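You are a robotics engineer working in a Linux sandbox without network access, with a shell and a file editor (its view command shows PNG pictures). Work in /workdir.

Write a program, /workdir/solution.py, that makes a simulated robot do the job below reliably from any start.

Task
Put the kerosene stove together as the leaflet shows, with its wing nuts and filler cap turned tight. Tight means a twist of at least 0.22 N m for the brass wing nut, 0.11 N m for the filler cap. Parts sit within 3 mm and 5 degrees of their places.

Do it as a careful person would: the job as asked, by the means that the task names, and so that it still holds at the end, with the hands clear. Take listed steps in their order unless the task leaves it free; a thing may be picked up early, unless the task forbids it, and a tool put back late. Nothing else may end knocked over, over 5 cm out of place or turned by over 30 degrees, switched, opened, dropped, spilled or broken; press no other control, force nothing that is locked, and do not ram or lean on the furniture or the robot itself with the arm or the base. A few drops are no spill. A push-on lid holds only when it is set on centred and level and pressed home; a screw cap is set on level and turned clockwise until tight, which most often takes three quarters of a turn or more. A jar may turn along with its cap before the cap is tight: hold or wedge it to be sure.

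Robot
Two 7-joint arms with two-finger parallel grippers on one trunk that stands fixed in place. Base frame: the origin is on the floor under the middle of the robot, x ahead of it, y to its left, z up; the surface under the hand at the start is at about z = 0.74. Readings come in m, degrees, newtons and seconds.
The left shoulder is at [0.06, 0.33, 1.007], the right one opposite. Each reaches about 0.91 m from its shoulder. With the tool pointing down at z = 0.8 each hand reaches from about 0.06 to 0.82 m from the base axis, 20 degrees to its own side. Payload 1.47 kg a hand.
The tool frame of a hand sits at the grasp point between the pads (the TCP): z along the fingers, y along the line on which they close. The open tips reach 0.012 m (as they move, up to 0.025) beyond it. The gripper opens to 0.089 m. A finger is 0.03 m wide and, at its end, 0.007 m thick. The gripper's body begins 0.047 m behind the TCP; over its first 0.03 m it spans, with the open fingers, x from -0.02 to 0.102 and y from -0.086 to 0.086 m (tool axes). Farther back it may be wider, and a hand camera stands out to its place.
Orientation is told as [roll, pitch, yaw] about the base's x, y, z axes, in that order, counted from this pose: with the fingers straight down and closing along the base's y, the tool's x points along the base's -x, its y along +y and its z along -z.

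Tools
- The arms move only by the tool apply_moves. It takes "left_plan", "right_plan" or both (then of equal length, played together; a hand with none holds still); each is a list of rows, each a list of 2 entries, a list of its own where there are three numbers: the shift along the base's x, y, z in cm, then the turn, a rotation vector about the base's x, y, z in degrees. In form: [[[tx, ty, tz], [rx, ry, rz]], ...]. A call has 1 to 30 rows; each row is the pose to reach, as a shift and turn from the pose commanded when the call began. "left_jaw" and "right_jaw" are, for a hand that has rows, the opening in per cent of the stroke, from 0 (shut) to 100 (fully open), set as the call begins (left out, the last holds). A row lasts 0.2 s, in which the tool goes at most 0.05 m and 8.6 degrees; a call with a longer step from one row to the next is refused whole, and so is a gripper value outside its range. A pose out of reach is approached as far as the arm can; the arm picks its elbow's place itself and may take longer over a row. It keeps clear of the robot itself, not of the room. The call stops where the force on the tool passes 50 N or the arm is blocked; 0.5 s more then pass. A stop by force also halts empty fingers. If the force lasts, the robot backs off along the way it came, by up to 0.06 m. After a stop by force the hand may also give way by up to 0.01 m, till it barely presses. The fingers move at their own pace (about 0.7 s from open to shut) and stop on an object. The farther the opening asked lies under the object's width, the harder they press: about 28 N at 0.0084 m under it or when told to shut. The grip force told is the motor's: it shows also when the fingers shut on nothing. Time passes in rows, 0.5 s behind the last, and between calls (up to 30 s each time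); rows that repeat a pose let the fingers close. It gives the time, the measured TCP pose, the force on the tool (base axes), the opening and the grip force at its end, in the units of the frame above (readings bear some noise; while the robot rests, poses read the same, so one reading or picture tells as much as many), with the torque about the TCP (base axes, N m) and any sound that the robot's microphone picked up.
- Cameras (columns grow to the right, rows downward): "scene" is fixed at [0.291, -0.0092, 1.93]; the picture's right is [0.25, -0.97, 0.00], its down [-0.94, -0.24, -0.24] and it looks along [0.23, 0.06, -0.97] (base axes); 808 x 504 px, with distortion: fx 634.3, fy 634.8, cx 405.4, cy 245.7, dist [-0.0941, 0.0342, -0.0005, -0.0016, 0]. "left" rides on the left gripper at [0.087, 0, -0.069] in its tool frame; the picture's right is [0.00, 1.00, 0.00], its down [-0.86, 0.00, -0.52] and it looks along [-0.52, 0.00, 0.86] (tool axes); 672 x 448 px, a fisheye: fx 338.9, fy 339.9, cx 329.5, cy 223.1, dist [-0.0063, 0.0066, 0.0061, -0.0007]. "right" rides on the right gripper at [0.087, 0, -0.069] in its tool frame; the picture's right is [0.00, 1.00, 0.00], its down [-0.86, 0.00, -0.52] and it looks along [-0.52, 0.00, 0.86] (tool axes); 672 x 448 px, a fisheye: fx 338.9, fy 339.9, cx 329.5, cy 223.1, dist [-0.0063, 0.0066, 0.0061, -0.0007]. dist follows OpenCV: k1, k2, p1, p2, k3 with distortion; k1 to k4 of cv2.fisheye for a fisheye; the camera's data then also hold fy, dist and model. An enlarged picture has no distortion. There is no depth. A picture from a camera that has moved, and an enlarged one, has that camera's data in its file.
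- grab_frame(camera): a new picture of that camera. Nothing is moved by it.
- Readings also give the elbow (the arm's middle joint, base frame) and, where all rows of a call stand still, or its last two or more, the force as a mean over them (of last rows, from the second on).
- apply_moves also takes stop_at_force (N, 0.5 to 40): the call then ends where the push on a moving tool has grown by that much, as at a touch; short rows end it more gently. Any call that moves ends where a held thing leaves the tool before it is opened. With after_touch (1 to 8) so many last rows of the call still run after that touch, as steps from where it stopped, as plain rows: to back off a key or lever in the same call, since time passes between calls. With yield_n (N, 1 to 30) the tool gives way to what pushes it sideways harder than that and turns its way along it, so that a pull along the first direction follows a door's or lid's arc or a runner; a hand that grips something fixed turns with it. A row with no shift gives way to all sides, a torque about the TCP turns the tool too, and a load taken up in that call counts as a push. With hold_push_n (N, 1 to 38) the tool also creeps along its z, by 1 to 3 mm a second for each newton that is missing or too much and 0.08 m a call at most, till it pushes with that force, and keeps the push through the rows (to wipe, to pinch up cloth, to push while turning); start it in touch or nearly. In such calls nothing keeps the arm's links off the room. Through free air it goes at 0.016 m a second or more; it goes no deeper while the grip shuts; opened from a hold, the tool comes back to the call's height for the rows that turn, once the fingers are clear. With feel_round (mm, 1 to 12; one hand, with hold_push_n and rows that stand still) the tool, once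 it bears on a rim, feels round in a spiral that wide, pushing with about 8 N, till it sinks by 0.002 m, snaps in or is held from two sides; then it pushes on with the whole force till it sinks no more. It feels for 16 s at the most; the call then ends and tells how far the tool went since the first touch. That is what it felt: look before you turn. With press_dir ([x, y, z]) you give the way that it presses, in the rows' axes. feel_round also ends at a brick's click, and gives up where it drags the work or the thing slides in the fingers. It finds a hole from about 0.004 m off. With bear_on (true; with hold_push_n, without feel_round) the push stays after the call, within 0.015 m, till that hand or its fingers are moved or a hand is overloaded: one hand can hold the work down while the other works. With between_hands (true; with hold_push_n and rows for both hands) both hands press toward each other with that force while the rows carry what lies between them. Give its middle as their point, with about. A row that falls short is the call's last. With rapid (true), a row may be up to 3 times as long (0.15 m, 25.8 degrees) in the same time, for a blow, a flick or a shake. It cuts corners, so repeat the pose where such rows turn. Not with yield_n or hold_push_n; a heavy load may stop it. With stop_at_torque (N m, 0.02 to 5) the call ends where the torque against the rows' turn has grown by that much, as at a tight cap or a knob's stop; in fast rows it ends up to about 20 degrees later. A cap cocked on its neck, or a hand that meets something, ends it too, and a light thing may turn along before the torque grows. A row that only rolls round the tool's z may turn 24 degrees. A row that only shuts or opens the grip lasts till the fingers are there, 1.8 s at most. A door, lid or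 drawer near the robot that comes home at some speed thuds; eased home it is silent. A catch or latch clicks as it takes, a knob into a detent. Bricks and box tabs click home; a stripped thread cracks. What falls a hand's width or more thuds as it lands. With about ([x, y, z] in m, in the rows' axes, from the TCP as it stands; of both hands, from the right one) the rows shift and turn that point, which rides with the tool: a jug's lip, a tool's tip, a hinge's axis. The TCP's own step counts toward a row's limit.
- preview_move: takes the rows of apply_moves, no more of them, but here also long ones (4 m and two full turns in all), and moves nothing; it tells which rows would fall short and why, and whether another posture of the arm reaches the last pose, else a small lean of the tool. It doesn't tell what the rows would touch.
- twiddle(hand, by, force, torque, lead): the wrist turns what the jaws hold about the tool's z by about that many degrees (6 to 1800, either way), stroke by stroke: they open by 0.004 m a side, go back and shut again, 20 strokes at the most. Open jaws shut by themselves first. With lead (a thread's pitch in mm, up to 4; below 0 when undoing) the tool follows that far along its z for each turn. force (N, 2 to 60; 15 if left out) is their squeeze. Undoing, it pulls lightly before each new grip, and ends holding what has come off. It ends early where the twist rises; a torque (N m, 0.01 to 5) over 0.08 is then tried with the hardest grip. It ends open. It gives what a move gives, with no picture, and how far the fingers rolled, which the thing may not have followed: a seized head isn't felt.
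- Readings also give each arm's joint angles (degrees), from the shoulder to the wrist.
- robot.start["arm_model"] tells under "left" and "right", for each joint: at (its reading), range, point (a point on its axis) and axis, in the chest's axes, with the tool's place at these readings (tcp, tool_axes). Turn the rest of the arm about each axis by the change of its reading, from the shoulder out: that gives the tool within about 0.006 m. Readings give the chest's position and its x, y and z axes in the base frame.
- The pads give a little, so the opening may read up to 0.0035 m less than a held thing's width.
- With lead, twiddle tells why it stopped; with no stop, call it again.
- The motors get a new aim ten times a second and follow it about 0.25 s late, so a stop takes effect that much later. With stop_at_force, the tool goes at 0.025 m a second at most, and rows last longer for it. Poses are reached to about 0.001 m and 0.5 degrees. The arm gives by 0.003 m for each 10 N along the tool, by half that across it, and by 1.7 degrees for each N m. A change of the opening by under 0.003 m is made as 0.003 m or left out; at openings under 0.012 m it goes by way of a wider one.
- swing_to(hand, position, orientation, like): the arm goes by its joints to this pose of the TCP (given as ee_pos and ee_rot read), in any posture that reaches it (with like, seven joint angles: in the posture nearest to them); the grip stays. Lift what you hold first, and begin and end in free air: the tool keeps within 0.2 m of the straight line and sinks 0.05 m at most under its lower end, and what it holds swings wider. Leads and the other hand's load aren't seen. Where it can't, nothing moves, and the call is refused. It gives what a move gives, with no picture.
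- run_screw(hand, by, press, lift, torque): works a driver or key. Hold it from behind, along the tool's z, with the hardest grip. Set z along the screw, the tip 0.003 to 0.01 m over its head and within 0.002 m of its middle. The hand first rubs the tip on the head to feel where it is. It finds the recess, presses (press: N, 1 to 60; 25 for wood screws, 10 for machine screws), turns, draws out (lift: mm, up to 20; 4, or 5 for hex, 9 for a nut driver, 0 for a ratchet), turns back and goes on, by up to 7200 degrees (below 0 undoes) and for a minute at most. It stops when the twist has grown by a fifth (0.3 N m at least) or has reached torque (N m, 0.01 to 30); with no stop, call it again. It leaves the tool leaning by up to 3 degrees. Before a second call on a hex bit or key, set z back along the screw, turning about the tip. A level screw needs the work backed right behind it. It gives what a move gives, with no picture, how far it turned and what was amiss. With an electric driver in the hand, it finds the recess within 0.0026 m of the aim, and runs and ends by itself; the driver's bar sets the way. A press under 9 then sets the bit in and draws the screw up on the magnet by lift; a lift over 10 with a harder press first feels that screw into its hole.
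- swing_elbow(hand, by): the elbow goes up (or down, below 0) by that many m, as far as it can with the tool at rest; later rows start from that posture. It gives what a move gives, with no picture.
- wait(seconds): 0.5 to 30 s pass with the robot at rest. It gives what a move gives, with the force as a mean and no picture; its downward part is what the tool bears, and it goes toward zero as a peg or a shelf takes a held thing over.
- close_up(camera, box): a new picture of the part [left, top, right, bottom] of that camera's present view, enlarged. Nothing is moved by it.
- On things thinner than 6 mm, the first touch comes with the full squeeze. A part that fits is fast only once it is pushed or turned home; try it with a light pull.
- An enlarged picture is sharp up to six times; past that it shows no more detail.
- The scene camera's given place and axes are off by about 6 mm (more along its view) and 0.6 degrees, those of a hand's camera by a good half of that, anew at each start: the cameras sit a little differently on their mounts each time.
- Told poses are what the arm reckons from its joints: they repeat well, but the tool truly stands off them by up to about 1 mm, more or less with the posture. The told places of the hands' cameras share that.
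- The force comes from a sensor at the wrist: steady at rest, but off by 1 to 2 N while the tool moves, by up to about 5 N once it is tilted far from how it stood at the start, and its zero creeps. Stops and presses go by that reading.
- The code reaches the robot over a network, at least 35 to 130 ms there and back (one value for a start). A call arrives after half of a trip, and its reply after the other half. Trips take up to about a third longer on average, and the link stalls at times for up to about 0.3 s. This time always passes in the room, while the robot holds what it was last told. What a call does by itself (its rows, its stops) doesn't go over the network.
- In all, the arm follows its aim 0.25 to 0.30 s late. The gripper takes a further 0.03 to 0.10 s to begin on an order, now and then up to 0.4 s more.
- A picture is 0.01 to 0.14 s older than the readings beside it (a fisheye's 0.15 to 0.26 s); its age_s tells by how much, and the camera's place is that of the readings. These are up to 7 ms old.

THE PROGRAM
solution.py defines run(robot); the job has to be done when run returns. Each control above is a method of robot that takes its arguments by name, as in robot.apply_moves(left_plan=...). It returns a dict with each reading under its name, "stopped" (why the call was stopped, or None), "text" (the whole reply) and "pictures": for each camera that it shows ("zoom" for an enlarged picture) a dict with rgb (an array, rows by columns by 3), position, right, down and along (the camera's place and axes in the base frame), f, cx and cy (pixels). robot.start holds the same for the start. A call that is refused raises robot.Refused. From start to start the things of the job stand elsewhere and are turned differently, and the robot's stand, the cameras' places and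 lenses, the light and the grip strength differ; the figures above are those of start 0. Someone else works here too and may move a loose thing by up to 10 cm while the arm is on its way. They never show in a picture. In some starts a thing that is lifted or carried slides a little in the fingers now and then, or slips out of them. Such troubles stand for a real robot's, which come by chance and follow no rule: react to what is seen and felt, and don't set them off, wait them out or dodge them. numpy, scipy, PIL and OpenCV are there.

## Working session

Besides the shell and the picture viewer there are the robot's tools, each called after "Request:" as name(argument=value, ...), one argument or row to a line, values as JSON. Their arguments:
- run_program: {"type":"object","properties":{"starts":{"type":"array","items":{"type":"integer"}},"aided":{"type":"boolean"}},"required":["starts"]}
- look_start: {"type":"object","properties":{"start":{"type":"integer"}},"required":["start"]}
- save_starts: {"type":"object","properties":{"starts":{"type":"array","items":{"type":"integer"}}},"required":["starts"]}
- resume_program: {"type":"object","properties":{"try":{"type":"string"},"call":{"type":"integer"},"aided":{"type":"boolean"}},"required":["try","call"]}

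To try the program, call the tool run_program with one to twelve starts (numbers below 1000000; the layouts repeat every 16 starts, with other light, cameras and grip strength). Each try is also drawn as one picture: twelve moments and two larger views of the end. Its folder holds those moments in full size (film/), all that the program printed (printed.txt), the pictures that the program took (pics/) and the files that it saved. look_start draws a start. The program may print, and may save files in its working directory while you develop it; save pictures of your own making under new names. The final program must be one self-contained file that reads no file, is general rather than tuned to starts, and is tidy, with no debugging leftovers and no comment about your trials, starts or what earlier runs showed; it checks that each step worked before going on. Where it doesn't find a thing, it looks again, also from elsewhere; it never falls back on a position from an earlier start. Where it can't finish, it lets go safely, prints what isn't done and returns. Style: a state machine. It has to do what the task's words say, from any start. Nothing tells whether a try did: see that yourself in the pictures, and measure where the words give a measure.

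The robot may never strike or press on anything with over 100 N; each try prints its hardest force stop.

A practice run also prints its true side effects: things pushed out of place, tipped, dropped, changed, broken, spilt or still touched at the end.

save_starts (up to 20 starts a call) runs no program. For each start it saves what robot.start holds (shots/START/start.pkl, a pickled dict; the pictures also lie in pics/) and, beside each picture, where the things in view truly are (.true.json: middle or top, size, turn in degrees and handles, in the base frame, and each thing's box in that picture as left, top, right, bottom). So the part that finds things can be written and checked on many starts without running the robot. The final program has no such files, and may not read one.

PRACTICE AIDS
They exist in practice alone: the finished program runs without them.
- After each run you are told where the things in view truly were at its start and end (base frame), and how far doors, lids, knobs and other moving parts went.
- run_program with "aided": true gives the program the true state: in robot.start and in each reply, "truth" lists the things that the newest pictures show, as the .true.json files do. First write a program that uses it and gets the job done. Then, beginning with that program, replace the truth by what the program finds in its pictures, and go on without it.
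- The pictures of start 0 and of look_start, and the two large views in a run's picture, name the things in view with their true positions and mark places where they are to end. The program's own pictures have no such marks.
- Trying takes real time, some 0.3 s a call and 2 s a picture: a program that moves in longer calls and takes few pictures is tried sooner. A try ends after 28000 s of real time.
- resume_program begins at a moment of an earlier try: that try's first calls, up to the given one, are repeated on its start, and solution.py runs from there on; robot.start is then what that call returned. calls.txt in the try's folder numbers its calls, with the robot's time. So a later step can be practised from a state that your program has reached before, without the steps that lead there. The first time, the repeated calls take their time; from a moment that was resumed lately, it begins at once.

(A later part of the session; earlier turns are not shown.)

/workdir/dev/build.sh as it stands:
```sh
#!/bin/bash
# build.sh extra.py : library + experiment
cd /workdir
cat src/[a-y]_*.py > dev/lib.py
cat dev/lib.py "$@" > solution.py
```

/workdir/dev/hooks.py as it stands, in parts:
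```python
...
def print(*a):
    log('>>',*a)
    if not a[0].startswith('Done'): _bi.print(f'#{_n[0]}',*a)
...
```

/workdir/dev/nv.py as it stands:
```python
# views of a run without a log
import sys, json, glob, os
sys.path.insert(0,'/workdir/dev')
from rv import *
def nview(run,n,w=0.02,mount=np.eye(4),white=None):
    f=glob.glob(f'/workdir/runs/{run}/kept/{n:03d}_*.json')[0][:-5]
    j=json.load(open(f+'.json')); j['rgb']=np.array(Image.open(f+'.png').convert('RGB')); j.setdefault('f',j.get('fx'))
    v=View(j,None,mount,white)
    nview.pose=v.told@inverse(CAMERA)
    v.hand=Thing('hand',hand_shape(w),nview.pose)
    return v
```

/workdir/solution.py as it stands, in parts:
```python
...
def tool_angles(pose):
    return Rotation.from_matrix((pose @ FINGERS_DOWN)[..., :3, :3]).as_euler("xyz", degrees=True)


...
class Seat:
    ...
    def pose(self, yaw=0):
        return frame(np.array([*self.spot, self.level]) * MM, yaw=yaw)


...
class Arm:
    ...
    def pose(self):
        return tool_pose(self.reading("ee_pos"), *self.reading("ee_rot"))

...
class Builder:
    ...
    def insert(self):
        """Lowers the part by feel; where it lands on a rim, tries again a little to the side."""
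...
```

Request:
run_program(
  starts=[161,162,163,164,165,166,167,168,169,170,171,172],
)

```text
start 161: the program ran to its end; ended at 1631 s after 785 calls; force stops 0; side effects: none; picture: runs/060_start161/film.png
truly, at the start (base frame, m): stove tank middle [0.411, 0.009, 0.845], turned -88.0 degrees; stove wick middle [0.299, 0.357, 0.778], turned -89.0 degrees; stove wick middle [0.299, 0.325, 0.778], turned -89.0 degrees; stove wick middle [0.299, 0.293, 0.778], turned -89.0 degrees; stove wick middle [0.3, 0.261, 0.778], turned -89.0 degrees; stove wick middle [0.3, 0.229, 0.778], turned -89.0 degrees; stove wick middle [0.3, 0.197, 0.778], turned -89.0 degrees; fuel dipstick middle [0.233, 0.414, 0.746], turned -82.0 degrees; narrow flame sleeve middle [0.406, -0.406, 0.774], turned 67.0 degrees; flame spreader middle [0.501, -0.43, 0.754], turned 51.0 degrees; wide flame sleeve middle [0.284, -0.437, 0.779], turned -92.0 degrees; stove chimney middle [0.301, -0.273, 0.782], turned -112.0 degrees; stove top plate middle [0.553, 0.31, 0.746], turned -166.0 degrees; pan ring middle [0.518, -0.229, 0.76], turned -84.0 degrees; brass wing nut middle [0.301, 0.428, 0.749], turned -2.0 degrees; brass wing nut middle [0.243, 0.109, 0.749], turned -87.0 degrees
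truly, at the end (base frame, m): stove tank middle [0.41, 0.009, 0.845], turned -88.0 degrees; stove wick middle [0.411, -0.025, 0.83], turned 109.0 degrees; stove wick middle [0.441, -0.008, 0.83], turned -36.0 degrees; stove wick middle [0.409, 0.043, 0.83], turned 93.0 degrees; stove wick middle [0.382, -0.009, 0.83], turned -148.0 degrees; fuel dipstick middle [0.459, -0.072, 0.825], turned -164.0 degrees; narrow flame sleeve middle [0.41, 0.008, 0.872], turned 85.0 degrees; flame spreader middle [0.41, 0.008, 0.912], turned 174.0 degrees; wide flame sleeve middle [0.41, 0.009, 0.877], turned 96.0 degrees; stove chimney middle [0.41, 0.008, 0.88], turned -95.0 degrees; stove top plate middle [0.41, 0.01, 0.936], turned 32.0 degrees; pan ring middle [0.407, 0.002, 0.946], turned -106.0 degrees; brass wing nut middle [0.36, 0.091, 0.942], turned -79.0 degrees; brass wing nut middle [0.506, 0.011, 0.942], turned 167.0 degrees; brass wing nut middle [0.365, -0.076, 0.942], turned -136.0 degrees; filler cap middle [0.317, 0.006, 0.811], turned 101.0 degrees
Done: wick.
Done: wick.
Done: wick.
Done: wick.
Done: wick.
Done: wick.
Done: dipstick.
Done: cap.
Done: narrow sleeve.
Done: spreader.
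Done: wide sleeve.
Done: chimney.
Done: plate.
Done: nut.
Done: nut.
Done: nut.
Done: pan ring.
The stove is put together.

start 162: the program ran to its end; ended at 1565 s after 793 calls; force stops 0; side effects: none; picture: runs/060_start162/film.png
truly, at the start (base frame, m): stove tank middle [0.638, 0.076, 0.845], turned 178.0 degrees; stove wick middle [0.441, 0.343, 0.778], turned -89.0 degrees; stove wick middle [0.441, 0.311, 0.778], turned -89.0 degrees; stove wick middle [0.442, 0.279, 0.778], turned -89.0 degrees; stove wick middle [0.443, 0.247, 0.778], turned -89.0 degrees; stove wick middle [0.443, 0.215, 0.778], turned -89.0 degrees; stove wick middle [0.444, 0.183, 0.778], turned -89.0 degrees; fuel dipstick middle [0.36, 0.344, 0.745], turned 79.0 degrees; narrow flame sleeve middle [0.561, -0.472, 0.774], turned 175.0 degrees; flame spreader middle [0.659, -0.42, 0.754], turned 173.0 degrees; wide flame sleeve middle [0.469, -0.336, 0.779], turned 19.0 degrees; stove chimney middle [0.42, -0.188, 0.782], turned 166.0 degrees; stove top plate middle [0.711, 0.405, 0.746], turned -116.0 degrees; pan ring middle [0.651, -0.251, 0.76], turned 6.0 degrees; brass wing nut middle [0.409, 0.017, 0.749], turned 39.0 degrees; brass wing nut middle [0.483, 0.007, 0.749], turned -67.0 degrees
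truly, at the end (base frame, m): stove tank middle [0.616, 0.103, 0.845], turned -177.0 degrees; stove wick middle [0.634, 0.074, 0.83], turned 122.0 degrees; stove wick middle [0.65, 0.104, 0.83], turned 0.0 degrees; stove wick middle [0.631, 0.133, 0.83], turned -149.0 degrees; stove wick middle [0.597, 0.132, 0.83], turned -42.0 degrees; fuel dipstick middle [0.536, 0.052, 0.825], turned 117.0 degrees; narrow flame sleeve middle [0.615, 0.104, 0.872], turned -46.0 degrees; flame spreader middle [0.615, 0.103, 0.912], turned -36.0 degrees; wide flame sleeve middle [0.615, 0.103, 0.877], turned 7.0 degrees; stove chimney middle [0.616, 0.102, 0.88], turned -160.0 degrees; stove top plate middle [0.614, 0.103, 0.936], turned -57.0 degrees; pan ring middle [0.606, 0.106, 0.946], turned 165.0 degrees; brass wing nut middle [0.53, 0.147, 0.942], turned 122.0 degrees; brass wing nut middle [0.62, 0.007, 0.942], turned -116.0 degrees; brass wing nut middle [0.697, 0.154, 0.942], turned -173.0 degrees; filler cap middle [0.611, 0.196, 0.811], turned -40.0 degrees
Setback: the tank wouldn't slide (it fell short).
Done: wick.
Done: wick.
Done: wick.
Done: wick.
Done: wick.
Done: wick.
Done: dipstick.
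Done: cap.
Done: narrow sleeve.
Done: spreader.
Done: wide sleeve.
Done: chimney.
Done: plate.
Setback: the fingers didn't close on the nut as they should.
The nut stands elsewhere now.
Done: nut.
Setback: the nut didn't come up with the hand.
Done: nut.
Done: nut.
Done: pan ring.
The stove is put together.

start 163: the program ran to its end; ended at 1558 s after 771 calls; force stops 0; side effects: none; picture: runs/060_start163/film.png
truly, at the start (base frame, m): stove tank middle [0.725, 0.15, 0.845], turned -90.0 degrees; stove wick middle [0.571, 0.518, 0.778], turned -80.0 degrees; stove wick middle [0.577, 0.487, 0.778], turned -80.0 degrees; stove wick middle [0.583, 0.455, 0.778], turned -80.0 degrees; stove wick middle [0.588, 0.424, 0.778], turned -80.0 degrees; stove wick middle [0.594, 0.392, 0.778], turned -80.0 degrees; stove wick middle [0.6, 0.361, 0.778], turned -80.0 degrees; fuel dipstick middle [0.707, 0.34, 0.746], turned -172.0 degrees; narrow flame sleeve middle [0.627, -0.342, 0.774], turned 107.0 degrees; flame spreader middle [0.779, -0.343, 0.754], turned 126.0 degrees; wide flame sleeve middle [0.614, -0.222, 0.779], turned 15.0 degrees; stove chimney middle [0.607, -0.067, 0.782], turned -82.0 degrees; stove top plate middle [0.787, 0.519, 0.746], turned -178.0 degrees; pan ring middle [0.814, -0.117, 0.76], turned -94.0 degrees; brass wing nut middle [0.84, 0.329, 0.749], turned -114.0 degrees; brass wing nut middle [0.558, 0.276, 0.749], turned -145.0 degrees
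truly, at the end (base frame, m): stove tank middle [0.599, 0.155, 0.845], turned -90.0 degrees; stove wick middle [0.599, 0.121, 0.83], turned -87.0 degrees; stove wick middle [0.628, 0.138, 0.83], turned 150.0 degrees; stove wick middle [0.628, 0.172, 0.83], turned -148.0 degrees; stove wick middle [0.599, 0.188, 0.83], turned 98.0 degrees; stove wick middle [0.569, 0.172, 0.83], turned 151.0 degrees; stove wick middle [0.569, 0.138, 0.83], turned -149.0 degrees; fuel dipstick middle [0.646, 0.073, 0.825], turned 165.0 degrees; narrow flame sleeve middle [0.599, 0.155, 0.872], turned 47.0 degrees; flame spreader middle [0.599, 0.155, 0.912], turned 144.0 degrees; wide flame sleeve middle [0.599, 0.155, 0.877], turned 106.0 degrees; stove chimney middle [0.599, 0.155, 0.88], turned -7.0 degrees; stove top plate middle [0.598, 0.156, 0.936], turned 150.0 degrees; pan ring middle [0.605, 0.151, 0.946], turned -36.0 degrees; brass wing nut middle [0.695, 0.156, 0.942], turned -130.0 degrees; brass wing nut middle [0.551, 0.071, 0.942], turned -145.0 degrees
Done: wick.
Done: wick.
Done: wick.
Done: wick.
Done: wick.
Done: wick.
Done: dipstick.
Done: cap.
Done: narrow sleeve.
Done: spreader.
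Done: wide sleeve.
Done: chimney.
Done: plate.
Done: nut.
Done: nut.
Done: nut.
Done: pan ring.
The stove is put together.

start 164: the program ran to its end; ended at 1613 s after 785 calls; force stops 0; side effects: none; picture: runs/060_start164/film.png
truly, at the start (base frame, m): stove tank middle [0.498, 0.05, 0.845], turned -94.0 degrees; stove wick middle [0.342, 0.406, 0.778], turned -88.0 degrees; stove wick middle [0.342, 0.374, 0.778], turned -88.0 degrees; stove wick middle [0.343, 0.342, 0.778], turned -88.0 degrees; stove wick middle [0.344, 0.31, 0.778], turned -88.0 degrees; stove wick middle [0.345, 0.278, 0.778], turned -88.0 degrees; stove wick middle [0.346, 0.246, 0.778], turned -88.0 degrees; fuel dipstick middle [0.312, 0.467, 0.746], turned 71.0 degrees; narrow flame sleeve middle [0.463, -0.431, 0.774], turned 41.0 degrees; flame spreader middle [0.551, -0.403, 0.754], turned 112.0 degrees; wide flame sleeve middle [0.342, -0.399, 0.779], turned 42.0 degrees; stove chimney middle [0.335, -0.161, 0.782], turned -95.0 degrees; stove top plate middle [0.583, 0.352, 0.746], turned -77.0 degrees; pan ring middle [0.552, -0.216, 0.76], turned -95.0 degrees; brass wing nut middle [0.409, 0.457, 0.749], turned -62.0 degrees; brass wing nut middle [0.33, 0.099, 0.749], turned 156.0 degrees
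truly, at the end (base frame, m): stove tank middle [0.498, 0.05, 0.845], turned -94.0 degrees; stove wick middle [0.496, 0.016, 0.83], turned 87.0 degrees; stove wick middle [0.526, 0.031, 0.83], turned 146.0 degrees; stove wick middle [0.528, 0.065, 0.83], turned 26.0 degrees; stove wick middle [0.5, 0.084, 0.83], turned 88.0 degrees; stove wick middle [0.47, 0.069, 0.83], turned 87.0 degrees; stove wick middle [0.468, 0.035, 0.83], turned 176.0 degrees; fuel dipstick middle [0.54, -0.035, 0.825], turned 176.0 degrees; narrow flame sleeve middle [0.499, 0.05, 0.872], turned 52.0 degrees; flame spreader middle [0.499, 0.05, 0.912], turned -87.0 degrees; wide flame sleeve middle [0.498, 0.051, 0.877], turned -170.0 degrees; stove chimney middle [0.498, 0.05, 0.88], turned 172.0 degrees; stove top plate middle [0.498, 0.049, 0.936], turned -93.0 degrees; pan ring middle [0.505, 0.044, 0.946], turned -40.0 degrees; brass wing nut middle [0.455, 0.136, 0.942], turned -86.0 degrees; brass wing nut middle [0.594, 0.044, 0.942], turned 160.0 degrees
Done: wick.
Done: wick.
Done: wick.
Done: wick.
Done: wick.
Done: wick.
Done: dipstick.
Done: cap.
Done: narrow sleeve.
Done: spreader.
Done: wide sleeve.
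Done: chimney.
Done: plate.
Done: nut.
Done: nut.
Done: nut.
Setback: the pan ring didn't come up with the hand.
Done: pan ring.
The stove is put together.

start 165: the program ran to its end; ended at 1550 s after 754 calls; force stops 0; side effects: none; picture: runs/060_start165/film.png
truly, at the start (base frame, m): stove tank middle [0.482, 0.057, 0.845], turned -90.0 degrees; stove wick middle [0.335, 0.479, 0.778], turned -82.0 degrees; stove wick middle [0.34, 0.448, 0.778], turned -82.0 degrees; stove wick middle [0.344, 0.416, 0.778], turned -82.0 degrees; stove wick middle [0.348, 0.384, 0.778], turned -82.0 degrees; stove wick middle [0.353, 0.353, 0.778], turned -82.0 degrees; stove wick middle [0.357, 0.321, 0.778], turned -82.0 degrees; fuel dipstick middle [0.324, 0.311, 0.746], turned -170.0 degrees; narrow flame sleeve middle [0.439, -0.412, 0.774], turned -22.0 degrees; flame spreader middle [0.544, -0.424, 0.754], turned 110.0 degrees; wide flame sleeve middle [0.324, -0.384, 0.779], turned -16.0 degrees; stove chimney middle [0.342, -0.165, 0.782], turned -92.0 degrees; stove top plate middle [0.551, 0.331, 0.746], turned 93.0 degrees; pan ring middle [0.548, -0.226, 0.76], turned -102.0 degrees; brass wing nut middle [0.283, 0.193, 0.749], turned -19.0 degrees; brass wing nut middle [0.318, -0.029, 0.749], turned 110.0 degrees
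truly, at the end (base frame, m): stove tank middle [0.482, 0.057, 0.845], turned -90.0 degrees; stove wick middle [0.482, 0.091, 0.83], turned -90.0 degrees; stove wick middle [0.453, 0.074, 0.83], turned -30.0 degrees; stove wick middle [0.453, 0.041, 0.83], turned 166.0 degrees; fuel dipstick middle [0.529, -0.025, 0.825], turned 104.0 degrees; narrow flame sleeve middle [0.482, 0.058, 0.872], turned -67.0 degrees; flame spreader middle [0.483, 0.057, 0.912], turned 169.0 degrees; wide flame sleeve middle [0.481, 0.058, 0.877], turned -122.0 degrees; stove chimney middle [0.482, 0.057, 0.88], turned 163.0 degrees; stove top plate middle [0.483, 0.059, 0.936], turned 30.0 degrees; pan ring middle [0.481, 0.067, 0.946], turned 108.0 degrees; brass wing nut middle [0.434, -0.026, 0.942], turned -139.0 degrees; brass wing nut middle [0.578, 0.057, 0.942], turned 163.0 degrees; brass wing nut middle [0.434, 0.14, 0.942], turned -79.0 degrees; filler cap middle [0.389, 0.057, 0.811], turned -4.0 degrees; wick block middle [0.372, 0.394, 0.755], turned -72.0 degrees
Done: wick.
Done: wick.
Done: wick.
Done: wick.
Done: wick.
Done: wick.
Done: dipstick.
Done: cap.
Done: narrow sleeve.
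Done: spreader.
Done: wide sleeve.
Done: chimney.
Done: plate.
Done: nut.
Done: nut.
Done: nut.
Done: pan ring.
The stove is put together.

start 166: the program ran to its end; ended at 1471 s after 723 calls; force stops 0; side effects: none; picture: runs/060_start166/film.png
truly, at the start (base frame, m): stove tank middle [0.59, 0.128, 0.845], turned -90.0 degrees; stove wick middle [0.426, 0.47, 0.778], turned -94.0 degrees; stove wick middle [0.423, 0.438, 0.778], turned -94.0 degrees; stove wick middle [0.421, 0.406, 0.778], turned -94.0 degrees; stove wick middle [0.418, 0.374, 0.778], turned -94.0 degrees; stove wick middle [0.416, 0.342, 0.778], turned -94.0 degrees; stove wick middle [0.413, 0.31, 0.778], turned -94.0 degrees; fuel dipstick middle [0.455, 0.434, 0.746], turned 164.0 degrees; narrow flame sleeve middle [0.543, -0.365, 0.774], turned -111.0 degrees; flame spreader middle [0.698, -0.393, 0.754], turned -163.0 degrees; wide flame sleeve middle [0.464, -0.256, 0.779], turned -78.0 degrees; stove chimney middle [0.432, -0.109, 0.782], turned -85.0 degrees; stove top plate middle [0.66, 0.447, 0.746], turned -114.0 degrees; pan ring middle [0.656, -0.182, 0.76], turned -101.0 degrees; brass wing nut middle [0.41, 0.198, 0.749], turned -52.0 degrees; brass wing nut middle [0.39, 0.122, 0.749], turned 37.0 degrees
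truly, at the end (base frame, m): stove tank middle [0.59, 0.128, 0.845], turned -90.0 degrees; stove wick middle [0.59, 0.162, 0.83], turned -89.0 degrees; stove wick middle [0.561, 0.145, 0.83], turned -30.0 degrees; fuel dipstick middle [0.636, 0.046, 0.825], turned 135.0 degrees; narrow flame sleeve middle [0.591, 0.128, 0.872], turned 24.0 degrees; flame spreader middle [0.591, 0.128, 0.912], turned -28.0 degrees; wide flame sleeve middle [0.589, 0.129, 0.877], turned -153.0 degrees; stove chimney middle [0.59, 0.128, 0.88], turned -86.0 degrees; stove top plate middle [0.589, 0.127, 0.936], turned -90.0 degrees; pan ring middle [0.596, 0.131, 0.946], turned 35.0 degrees; brass wing nut middle [0.542, 0.045, 0.942], turned -147.0 degrees; brass wing nut middle [0.542, 0.212, 0.942], turned -77.0 degrees; brass wing nut middle [0.686, 0.128, 0.942], turned 163.0 degrees; filler cap middle [0.497, 0.129, 0.811], turned -96.0 degrees; wick block middle [0.406, 0.363, 0.755], turned -85.0 degrees
Done: wick.
Done: wick.
Done: wick.
Done: wick.
Done: wick.
Done: wick.
Done: dipstick.
Done: cap.
Done: narrow sleeve.
Done: spreader.
Done: wide sleeve.
Done: chimney.
Done: plate.
Done: nut.
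Done: nut.
Done: nut.
Done: pan ring.
The stove is put together.

start 167: the program ran to its end; ended at 1550 s after 768 calls; force stops 0; side effects: none; picture: runs/060_start167/film.png
truly, at the start (base frame, m): stove tank middle [0.625, 0.05, 0.845], turned -90.0 degrees; stove wick middle [0.503, 0.401, 0.778], turned -91.0 degrees; stove wick middle [0.502, 0.369, 0.778], turned -91.0 degrees; stove wick middle [0.502, 0.337, 0.778], turned -91.0 degrees; stove wick middle [0.501, 0.305, 0.778], turned -91.0 degrees; stove wick middle [0.5, 0.273, 0.778], turned -91.0 degrees; stove wick middle [0.499, 0.241, 0.778], turned -91.0 degrees; fuel dipstick middle [0.424, 0.472, 0.746], turned -138.0 degrees; narrow flame sleeve middle [0.773, -0.458, 0.774], turned 50.0 degrees; flame spreader middle [0.593, -0.445, 0.754], turned -96.0 degrees; wide flame sleeve middle [0.515, -0.323, 0.779], turned 160.0 degrees; stove chimney middle [0.503, -0.15, 0.782], turned -90.0 degrees; stove top plate middle [0.698, 0.352, 0.746], turned 163.0 degrees; pan ring middle [0.705, -0.215, 0.76], turned -80.0 degrees; brass wing nut middle [0.428, 0.177, 0.749], turned 95.0 degrees; brass wing nut middle [0.473, 0.127, 0.749], turned -39.0 degrees
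truly, at the end (base frame, m): stove tank middle [0.563, 0.052, 0.845], turned -91.0 degrees; stove wick middle [0.592, 0.035, 0.83], turned 150.0 degrees; stove wick middle [0.593, 0.069, 0.83], turned 20.0 degrees; stove wick middle [0.564, 0.086, 0.83], turned -82.0 degrees; stove wick middle [0.534, 0.07, 0.83], turned -27.0 degrees; fuel dipstick middle [0.609, -0.03, 0.825], turned 133.0 degrees; narrow flame sleeve middle [0.564, 0.052, 0.872], turned 35.0 degrees; flame spreader middle [0.563, 0.053, 0.912], turned 83.0 degrees; wide flame sleeve middle [0.564, 0.053, 0.877], turned -172.0 degrees; stove chimney middle [0.563, 0.053, 0.88], turned 28.0 degrees; stove top plate middle [0.564, 0.051, 0.936], turned -91.0 degrees; pan ring middle [0.572, 0.046, 0.946], turned -37.0 degrees; brass wing nut middle [0.514, -0.03, 0.942], turned 42.0 degrees; brass wing nut middle [0.659, 0.051, 0.942], turned -16.0 degrees; brass wing nut middle [0.516, 0.136, 0.942], turned 87.0 degrees; filler cap middle [0.47, 0.053, 0.811], turned 14.0 degrees
Done: wick.
Done: wick.
Done: wick.
Done: wick.
Done: wick.
Done: wick.
Done: dipstick.
Done: cap.
Done: narrow sleeve.
Done: spreader.
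Done: wide sleeve.
Done: chimney.
Done: plate.
Done: nut.
Done: nut.
Done: nut.
Done: pan ring.
The stove is put together.

start 168: the program ran to its end; ended at 1369 s after 688 calls; force stops 0; side effects: none; picture: runs/060_start168/film.png
truly, at the start (base frame, m): stove tank middle [0.505, 0.015, 0.845], turned -89.0 degrees; stove wick middle [0.376, 0.421, 0.778], turned -81.0 degrees; stove wick middle [0.381, 0.39, 0.778], turned -81.0 degrees; stove wick middle [0.385, 0.358, 0.778], turned -81.0 degrees; stove wick middle [0.39, 0.327, 0.778], turned -81.0 degrees; stove wick middle [0.395, 0.295, 0.778], turned -81.0 degrees; stove wick middle [0.4, 0.263, 0.778], turned -81.0 degrees; fuel dipstick middle [0.332, 0.453, 0.746], turned 117.0 degrees; narrow flame sleeve middle [0.397, -0.494, 0.774], turned -129.0 degrees; flame spreader middle [0.617, -0.436, 0.754], turned -27.0 degrees; wide flame sleeve middle [0.408, -0.353, 0.779], turned -80.0 degrees; stove chimney middle [0.386, -0.186, 0.782], turned -89.0 degrees; stove top plate middle [0.617, 0.37, 0.746], turned -119.0 degrees; pan ring middle [0.594, -0.24, 0.76], turned -98.0 degrees; brass wing nut middle [0.342, -0.086, 0.749], turned -64.0 degrees; brass wing nut middle [0.314, 0.25, 0.749], turned 94.0 degrees
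truly, at the end (base frame, m): stove tank middle [0.505, 0.015, 0.845], turned -89.0 degrees; stove wick middle [0.505, 0.049, 0.83], turned -118.0 degrees; stove wick middle [0.476, 0.031, 0.83], turned -58.0 degrees; stove wick middle [0.476, -0.003, 0.83], turned -14.0 degrees; fuel dipstick middle [0.553, -0.067, 0.825], turned -173.0 degrees; narrow flame sleeve middle [0.506, 0.014, 0.872], turned -127.0 degrees; flame spreader middle [0.506, 0.014, 0.912], turned 138.0 degrees; wide flame sleeve middle [0.505, 0.014, 0.877], turned -65.0 degrees; stove chimney middle [0.505, 0.014, 0.88], turned -105.0 degrees; stove top plate middle [0.505, 0.015, 0.936], turned -89.0 degrees; pan ring middle [0.502, 0.023, 0.946], turned 109.0 degrees; brass wing nut middle [0.456, 0.097, 0.942], turned -76.0 degrees; brass wing nut middle [0.458, -0.069, 0.942], turned 34.0 degrees; brass wing nut middle [0.601, 0.016, 0.942], turned 161.0 degrees; filler cap middle [0.412, 0.013, 0.811], turned 28.0 degrees; wick block middle [0.389, 0.332, 0.755], turned -81.0 degrees
Done: wick.
Done: wick.
Done: wick.
Done: wick.
Done: wick.
Done: wick.
Done: dipstick.
Done: cap.
Done: narrow sleeve.
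Done: spreader.
Done: wide sleeve.
Done: chimney.
Done: plate.
Done: nut.
Done: nut.
Done: nut.
Done: pan ring.
The stove is put together.

start 169: the program ran to its end; ended at 1530 s after 752 calls; force stops 0; side effects: none; picture: runs/060_start169/film.png
truly, at the start (base frame, m): stove tank middle [0.575, 0.2, 0.845], turned -90.0 degrees; stove wick middle [0.405, 0.577, 0.778], turned -86.0 degrees; stove wick middle [0.408, 0.545, 0.778], turned -86.0 degrees; stove wick middle [0.41, 0.513, 0.778], turned -86.0 degrees; stove wick middle [0.412, 0.481, 0.778], turned -86.0 degrees; stove wick middle [0.414, 0.449, 0.778], turned -86.0 degrees; stove wick middle [0.416, 0.417, 0.778], turned -86.0 degrees; fuel dipstick middle [0.477, 0.528, 0.746], turned 81.0 degrees; narrow flame sleeve middle [0.517, -0.27, 0.774], turned 130.0 degrees; flame spreader middle [0.645, -0.268, 0.754], turned 37.0 degrees; wide flame sleeve middle [0.398, -0.212, 0.779], turned 161.0 degrees; stove chimney middle [0.457, -0.006, 0.782], turned -85.0 degrees; stove top plate middle [0.68, 0.49, 0.746], turned -25.0 degrees; pan ring middle [0.65, -0.073, 0.76], turned -80.0 degrees; brass wing nut middle [0.419, 0.255, 0.749], turned 142.0 degrees; brass wing nut middle [0.498, -0.201, 0.749], turned 154.0 degrees
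truly, at the end (base frame, m): stove tank middle [0.575, 0.2, 0.845], turned -90.0 degrees; stove wick middle [0.575, 0.166, 0.83], turned -60.0 degrees; stove wick middle [0.604, 0.183, 0.83], turned -30.0 degrees; stove wick middle [0.604, 0.217, 0.83], turned -121.0 degrees; stove wick middle [0.545, 0.183, 0.83], turned -148.0 degrees; fuel dipstick middle [0.621, 0.118, 0.825], turned 134.0 degrees; narrow flame sleeve middle [0.574, 0.2, 0.872], turned 70.0 degrees; flame spreader middle [0.574, 0.2, 0.912], turned 179.0 degrees; wide flame sleeve middle [0.575, 0.2, 0.877], turned -50.0 degrees; stove chimney middle [0.575, 0.201, 0.88], turned -127.0 degrees; stove top plate middle [0.575, 0.201, 0.936], turned -90.0 degrees; pan ring middle [0.571, 0.194, 0.946], turned -109.0 degrees; brass wing nut middle [0.671, 0.2, 0.942], turned -17.0 degrees; brass wing nut middle [0.526, 0.117, 0.942], turned -142.0 degrees; brass wing nut middle [0.527, 0.284, 0.942], turned -76.0 degrees; filler cap middle [0.482, 0.2, 0.811], turned 136.0 degrees
Done: wick.
Done: wick.
Done: wick.
Done: wick.
Done: wick.
Done: wick.
Done: dipstick.
Done: cap.
Done: narrow sleeve.
Setback: the spreader didn't come up with the hand.
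Setback: the spreader didn't come up with the hand.
Setback: the right hand was stopped on its way (stopped in row 6 (right hand): the arm was blocked (forearm on something outside); the commanded pose is now the measured one).
Done: spreader.
Done: wide sleeve.
Done: chimney.
Setback: the fingers didn't close on the nut as they should.
The nut stands elsewhere now.
Done: plate.
Done: nut.
Done: nut.
Done: nut.
Done: pan ring.
The stove is put together.

start 170: the program ran to its end; ended at 1482 s after 719 calls; force stops 0; side effects: none; picture: runs/060_start170/film.png
truly, at the start (base frame, m): stove tank middle [0.564, 0.117, 0.845], turned -97.0 degrees; stove wick middle [0.361, 0.513, 0.778], turned -85.0 degrees; stove wick middle [0.364, 0.481, 0.778], turned -85.0 degrees; stove wick middle [0.367, 0.449, 0.778], turned -85.0 degrees; stove wick middle [0.369, 0.417, 0.778], turned -85.0 degrees; stove wick middle [0.372, 0.385, 0.778], turned -85.0 degrees; stove wick middle [0.374, 0.353, 0.778], turned -85.0 degrees; fuel dipstick middle [0.318, -0.029, 0.746], turned -74.0 degrees; narrow flame sleeve middle [0.593, -0.286, 0.774], turned 74.0 degrees; flame spreader middle [0.447, -0.374, 0.754], turned 18.0 degrees; wide flame sleeve middle [0.386, -0.228, 0.779], turned 103.0 degrees; stove chimney middle [0.408, -0.094, 0.782], turned -178.0 degrees; stove top plate middle [0.595, 0.439, 0.746], turned 95.0 degrees; pan ring middle [0.602, -0.127, 0.76], turned -85.0 degrees; brass wing nut middle [0.36, 0.247, 0.749], turned -164.0 degrees; brass wing nut middle [0.356, 0.197, 0.749], turned -23.0 degrees
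truly, at the end (base frame, m): stove tank middle [0.564, 0.117, 0.845], turned -97.0 degrees; stove wick middle [0.56, 0.083, 0.83], turned -97.0 degrees; stove wick middle [0.591, 0.096, 0.83], turned -38.0 degrees; stove wick middle [0.533, 0.103, 0.83], turned 143.0 degrees; fuel dipstick middle [0.6, 0.03, 0.825], turned 143.0 degrees; narrow flame sleeve middle [0.563, 0.118, 0.872], turned -157.0 degrees; flame spreader middle [0.564, 0.118, 0.912], turned -49.0 degrees; wide flame sleeve middle [0.564, 0.117, 0.877], turned 128.0 degrees; stove chimney middle [0.563, 0.117, 0.88], turned -80.0 degrees; stove top plate middle [0.563, 0.116, 0.936], turned 143.0 degrees; pan ring middle [0.559, 0.107, 0.946], turned -115.0 degrees; brass wing nut middle [0.659, 0.105, 0.942], turned 156.0 degrees; brass wing nut middle [0.526, 0.205, 0.942], turned 8.0 degrees; brass wing nut middle [0.506, 0.04, 0.942], turned 35.0 degrees; filler cap middle [0.471, 0.128, 0.811], turned 97.0 degrees; wick block middle [0.368, 0.423, 0.755], turned -85.0 degrees
Done: wick.
Done: wick.
Done: wick.
Done: wick.
Done: wick.
Done: wick.
Done: dipstick.
Done: cap.
Done: narrow sleeve.
Done: spreader.
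Done: wide sleeve.
Done: chimney.
Done: plate.
Done: nut.
Done: nut.
Done: nut.
Done: pan ring.
The stove is put together.

start 171: the program ran to its end; ended at 1596 s after 795 calls; force stops 0; side effects: none; picture: runs/060_start171/film.png
truly, at the start (base frame, m): stove tank middle [0.714, 0.162, 0.845], turned -89.0 degrees; stove wick middle [0.561, 0.54, 0.778], turned -94.0 degrees; stove wick middle [0.559, 0.508, 0.778], turned -94.0 degrees; stove wick middle [0.557, 0.476, 0.778], turned -94.0 degrees; stove wick middle [0.555, 0.444, 0.778], turned -94.0 degrees; stove wick middle [0.552, 0.412, 0.778], turned -94.0 degrees; stove wick middle [0.55, 0.38, 0.778], turned -94.0 degrees; fuel dipstick middle [0.513, 0.386, 0.746], turned -9.0 degrees; narrow flame sleeve middle [0.635, -0.354, 0.774], turned -13.0 degrees; flame spreader middle [0.773, -0.327, 0.754], turned -127.0 degrees; wide flame sleeve middle [0.589, -0.207, 0.779], turned -80.0 degrees; stove chimney middle [0.619, -0.061, 0.782], turned -93.0 degrees; stove top plate middle [0.755, 0.42, 0.746], turned -90.0 degrees; pan ring middle [0.814, -0.156, 0.76], turned -93.0 degrees; brass wing nut middle [0.682, 0.583, 0.749], turned -80.0 degrees; brass wing nut middle [0.559, 0.249, 0.749], turned 36.0 degrees
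truly, at the end (base frame, m): stove tank middle [0.606, 0.169, 0.845], turned -90.0 degrees; stove wick middle [0.607, 0.135, 0.83], turned -90.0 degrees; stove wick middle [0.636, 0.152, 0.83], turned 151.0 degrees; stove wick middle [0.636, 0.186, 0.83], turned -149.0 degrees; stove wick middle [0.606, 0.203, 0.83], turned -90.0 degrees; stove wick middle [0.577, 0.186, 0.83], turned -30.0 degrees; stove wick middle [0.577, 0.152, 0.83], turned -13.0 degrees; fuel dipstick middle [0.654, 0.087, 0.825], turned 165.0 degrees; narrow flame sleeve middle [0.607, 0.17, 0.872], turned 123.0 degrees; flame spreader middle [0.607, 0.169, 0.912], turned -125.0 degrees; wide flame sleeve middle [0.606, 0.17, 0.877], turned 55.0 degrees; stove chimney middle [0.606, 0.169, 0.88], turned -153.0 degrees; stove top plate middle [0.606, 0.169, 0.936], turned -90.0 degrees; pan ring middle [0.612, 0.164, 0.946], turned -35.0 degrees; brass wing nut middle [0.558, 0.252, 0.942], turned 101.0 degrees; brass wing nut middle [0.559, 0.086, 0.942], turned -152.0 degrees
The chimney stands elsewhere now.
Setback: things have moved where the nut was to be put down.
Done: wick.
Done: wick.
Done: wick.
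Done: wick.
Done: wick.
Done: wick.
Done: dipstick.
Done: cap.
Done: narrow sleeve.
Done: spreader.
Done: wide sleeve.
Done: chimney.
Done: plate.
Done: nut.
Done: nut.
Done: nut.
Done: pan ring.
The stove is put together.

start 172: the program ran to its end; ended at 1563 s after 751 calls; force stops 0; side effects: none; picture: runs/060_start172/film.png
truly, at the start (base frame, m): stove tank middle [0.545, 0.228, 0.845], turned -83.0 degrees; stove wick middle [0.373, 0.567, 0.778], turned -89.0 degrees; stove wick middle [0.374, 0.535, 0.778], turned -89.0 degrees; stove wick middle [0.374, 0.503, 0.778], turned -89.0 degrees; stove wick middle [0.374, 0.471, 0.778], turned -89.0 degrees; stove wick middle [0.375, 0.439, 0.778], turned -89.0 degrees; stove wick middle [0.375, 0.407, 0.778], turned -89.0 degrees; fuel dipstick middle [0.37, 0.65, 0.746], turned 61.0 degrees; narrow flame sleeve middle [0.487, -0.241, 0.774], turned -174.0 degrees; flame spreader middle [0.673, -0.234, 0.754], turned 25.0 degrees; wide flame sleeve middle [0.392, -0.136, 0.779], turned -112.0 degrees; stove chimney middle [0.386, 0.014, 0.782], turned -97.0 degrees; stove top plate middle [0.581, 0.501, 0.746], turned 93.0 degrees; pan ring middle [0.6, -0.036, 0.76], turned 102.0 degrees; brass wing nut middle [0.387, 0.212, 0.749], turned -109.0 degrees; brass wing nut middle [0.43, 0.556, 0.749], turned -87.0 degrees
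truly, at the end (base frame, m): stove tank middle [0.544, 0.228, 0.845], turned -83.0 degrees; stove wick middle [0.576, 0.215, 0.83], turned 155.0 degrees; stove wick middle [0.572, 0.248, 0.83], turned -143.0 degrees; stove wick middle [0.54, 0.261, 0.83], turned -79.0 degrees; stove wick middle [0.513, 0.241, 0.83], turned 157.0 degrees; fuel dipstick middle [0.602, 0.153, 0.825], turned 172.0 degrees; narrow flame sleeve middle [0.545, 0.228, 0.872], turned 121.0 degrees; flame spreader middle [0.545, 0.228, 0.912], turned 167.0 degrees; wide flame sleeve middle [0.545, 0.228, 0.877], turned 53.0 degrees; stove chimney middle [0.544, 0.227, 0.88], turned 3.0 degrees; stove top plate middle [0.544, 0.229, 0.936], turned 37.0 degrees; pan ring middle [0.544, 0.22, 0.946], turned -101.0 degrees; brass wing nut middle [0.64, 0.24, 0.942], turned 170.0 degrees; brass wing nut middle [0.486, 0.304, 0.942], turned -69.0 degrees; brass wing nut middle [0.507, 0.139, 0.942], turned 40.0 degrees; filler cap middle [0.452, 0.216, 0.811], turned -100.0 degrees
Done: wick.
Done: wick.
Done: wick.
Done: wick.
Done: wick.
Done: wick.
Done: dipstick.
Done: cap.
Done: narrow sleeve.
Done: spreader.
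Setback: the left hand was stopped on its way (stopped in row 9 (left hand): the held thing left the tool; the commanded pose is now the measured one).
The chimney stands elsewhere now.
Done: wide sleeve.
Done: chimney.
Done: plate.
Setback: the nut didn't come up with the hand.
Done: nut.
Done: nut.
Done: nut.
Done: pan ring.
The stove is put together.
```

```bash
cd /workdir; for d in runs/060_*; do cp -al $d/pics $d/kept; done; cp solution.py bak/solution_060.py; ls runs/060_start169 runs/060_start169/film; grep -v "apply_moves$\|close_up$\|grab_frame$\|swing_to$" runs/060_start169/calls.txt | head; python3 - <<'E'
import sys; sys.path.insert(0,'/workdir/dev')
from nv import *
d='/workdir/runs/060_start169'
calls=[l.split() for l in open(d+'/calls.txt') if l.split()[-1] in('grab_frame','close_up')]
files=[f for f in sorted(glob.glob(d+'/kept/*.json'),key=lambda f:int(os.path.basename(f).split('_')[0])) if not os.path.basename(f).startswith('000_')]
for c,f in zip(calls,files):
    if 255<int(c[0])<345 and 'zoom' not in f:
        n=int(os.path.basename(f).split('_')[0]); v=nview('060_start169',n); print(c[0],c[1],os.path.basename(f)[:-5],(nview.pose[:3,3]*1000).round(),tool_angles(nview.pose).round())
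E
```

```text
runs/060_start169:
calls.txt
film
film.png
kept
pics
printed.txt
solution.py

runs/060_start169/film:
00_0s.png
01_36s.png
02_137s.png
03_178s.png
04_257s.png
05_357s.png
06_497s.png
07_691s.png
08_956s.png
09_1121s.png
10_1316s.png
11_1530s.png
260 504.6 294_left [ 577.  205. 1050.] [ 0. 20. 60.]
273 532.8 308_right [ 645. -263.  877.] [ 0. 30. 90.]
282 545.6 317_right [ 641. -291.  959.] [-0. 15. 80.]
284 551.4 319_right [ 667. -149. 1013.] [   0.    0. -100.]
286 553.5 322_right [ 523. -237. 1011.] [ 25.  15. -80.]
292 573.4 328_right [ 666. -261.  876.] [-0. 20. 90.]
301 586.4 338_right [ 662. -287.  959.] [-0. 15. 80.]
303 592.8 340_right [ 646. -145. 1013.] [ -0.  -0. -80.]
311 613.5 348_right [ 662. -287.  958.] [ 0. 15. 80.]
313 619.9 351_right [ 646. -145. 1014.] [ -0.   0. -80.]
315 621.9 353_right [ 541. -277. 1011.] [ 25.  15. -60.]
321 634.7 359_right [ 640. -255.  877.] [-0. 20. 90.]
328 648.9 366_right [ 571.  196. 1018.] [  -0.   20. -135.]
340 675.9 379_left [ 398. -169.  928.] [ 0.  0. -0.]
```

View /workdir/runs/060_start169/film.png

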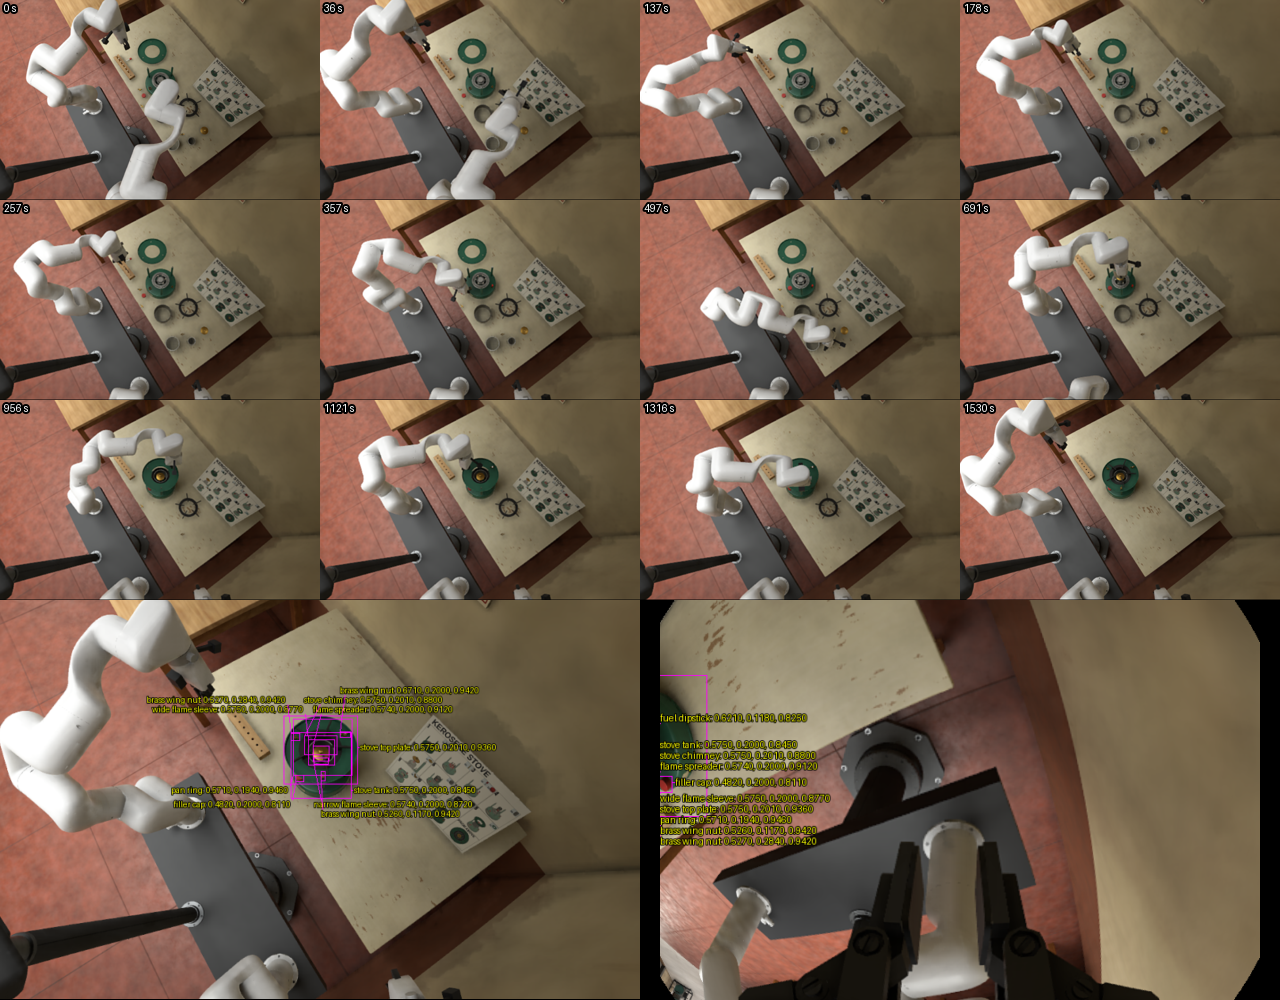

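```bash
cd /workdir; sed -n 286,312p runs/060_start169/calls.txt | tr '\n' ';'; cat > solution.py <<'E'
import cv2
def run(robot):
    s=robot.start
    print(s['stopped']); print({k:v for k,v in s.items() if k.startswith('right_')})
    cv2.imwrite('now.png',robot.grab_frame(camera='scene')['pictures']['scene']['rgb'][...,::-1])
E
grep -h "blocked\|outside" runs/0[3-6]*/printed.txt | sed -E 's/#[0-9]+ //; s/row [0-9]+//' | cut -c1-170 | sort | uniq -c; grep -l "forearm\|elbow\|upper arm" runs/0[3-6]*/printed.txt
```

```text
286 553.5 s grab_frame;287 560.5 s apply_moves;288 560.6 s close_up;289 566.5 s apply_moves;290 566.6 s close_up;291 573.3 s apply_moves;292 573.4 s grab_frame;293 573.5 s close_up;294 574.4 s apply_moves;295 579.0 s apply_moves;296 580.1 s apply_moves;297 582.4 s apply_moves;298 583.4 s apply_moves;299 585.0 s apply_moves;300 586.3 s apply_moves;301 586.4 s grab_frame;302 592.7 s apply_moves;303 592.8 s grab_frame;304 595.4 s apply_moves;305 596.2 s apply_moves;306 597.9 s apply_moves;307 602.8 s apply_moves;308 607.0 s swing_to;309 608.8 s swing_to;310 613.5 s apply_moves;311 613.5 s grab_frame;312 619.8 s apply_moves;      1 Setback: the left hand was stopped on its way (stopped in  (left hand): the arm was blocked; the commanded pose is now the measured one).
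      1 Setback: the right hand was stopped on its way (stopped in  (right hand): the arm was blocked (forearm on something outside); the commanded pose is now the measured one).
      1 Setback: the right hand was stopped on its way (stopped in  (right hand): the arm was blocked; the commanded pose is now the measured one).
runs/060_start169/printed.txt
```

Request:
resume_program(
  try="060_start169",
  call=304,
)

```text
start 169: the program ran to its end; ended at 595 s after 1 calls; force stops 0; side effects: none; picture: runs/061_start169/film.png
truly, at the start (base frame, m): stove tank middle [0.575, 0.2, 0.845], turned -90.0 degrees; stove wick middle [0.405, 0.577, 0.778], turned -86.0 degrees; stove wick middle [0.408, 0.545, 0.778], turned -86.0 degrees; stove wick middle [0.41, 0.513, 0.778], turned -86.0 degrees; stove wick middle [0.412, 0.481, 0.778], turned -86.0 degrees; stove wick middle [0.414, 0.449, 0.778], turned -86.0 degrees; stove wick middle [0.416, 0.417, 0.778], turned -86.0 degrees; fuel dipstick middle [0.477, 0.528, 0.746], turned 81.0 degrees; narrow flame sleeve middle [0.517, -0.27, 0.774], turned 130.0 degrees; flame spreader middle [0.645, -0.268, 0.754], turned 37.0 degrees; wide flame sleeve middle [0.398, -0.212, 0.779], turned 161.0 degrees; stove chimney middle [0.457, -0.006, 0.782], turned -85.0 degrees; stove top plate middle [0.68, 0.49, 0.746], turned -25.0 degrees; pan ring middle [0.65, -0.073, 0.76], turned -80.0 degrees; brass wing nut middle [0.419, 0.255, 0.749], turned 142.0 degrees; brass wing nut middle [0.498, -0.201, 0.749], turned 154.0 degrees
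truly, at the end (base frame, m): stove tank middle [0.575, 0.2, 0.845], turned -90.0 degrees; stove wick middle [0.575, 0.166, 0.83], turned -59.0 degrees; stove wick middle [0.604, 0.183, 0.83], turned -30.0 degrees; stove wick middle [0.604, 0.217, 0.83], turned -121.0 degrees; stove wick middle [0.575, 0.234, 0.83], turned -60.0 degrees; stove wick middle [0.546, 0.218, 0.83], turned 151.0 degrees; stove wick middle [0.545, 0.183, 0.83], turned -148.0 degrees; fuel dipstick middle [0.621, 0.118, 0.825], turned 135.0 degrees; narrow flame sleeve middle [0.574, 0.2, 0.872], turned 70.0 degrees; flame spreader middle [0.64, -0.26, 0.754], turned 43.0 degrees; wide flame sleeve middle [0.398, -0.212, 0.779], turned 161.0 degrees; stove chimney middle [0.457, -0.006, 0.782], turned -85.0 degrees; stove top plate middle [0.68, 0.49, 0.746], turned -25.0 degrees; pan ring middle [0.65, -0.073, 0.76], turned -80.0 degrees; brass wing nut middle [0.419, 0.255, 0.749], turned 142.0 degrees; brass wing nut middle [0.498, -0.201, 0.749], turned 154.0 degrees
stopped in row 6 (right hand): the arm was blocked (forearm on something outside); the commanded pose is now the measured one
{'right_ee_pos': [0.5507, -0.2641, 1.0113], 'right_ee_rot': [22.4, 13.2, -61.9], 'right_ft_force': [-0.9, 0.2, 0.7], 'right_wrist_torque': [-0.06, -0.06, -0.04], 'right_width': 0.0887, 'right_grip_force': 0.0, 'right_joint angles': [-86.3, 55.4, 106.8, 121.1, -43.0, 60.5, -80.0], 'right_elbow': [0.1249, -0.5589, 1.186]}
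```

```bash
cd /workdir; dev/build.sh; md5sum solution.py; ls runs/061*
```

```text
2dd3e3701e2e75c9f379b1f1c190579e  solution.py
calls.txt
film
film.png
now.png
pics
printed.txt
solution.py
```

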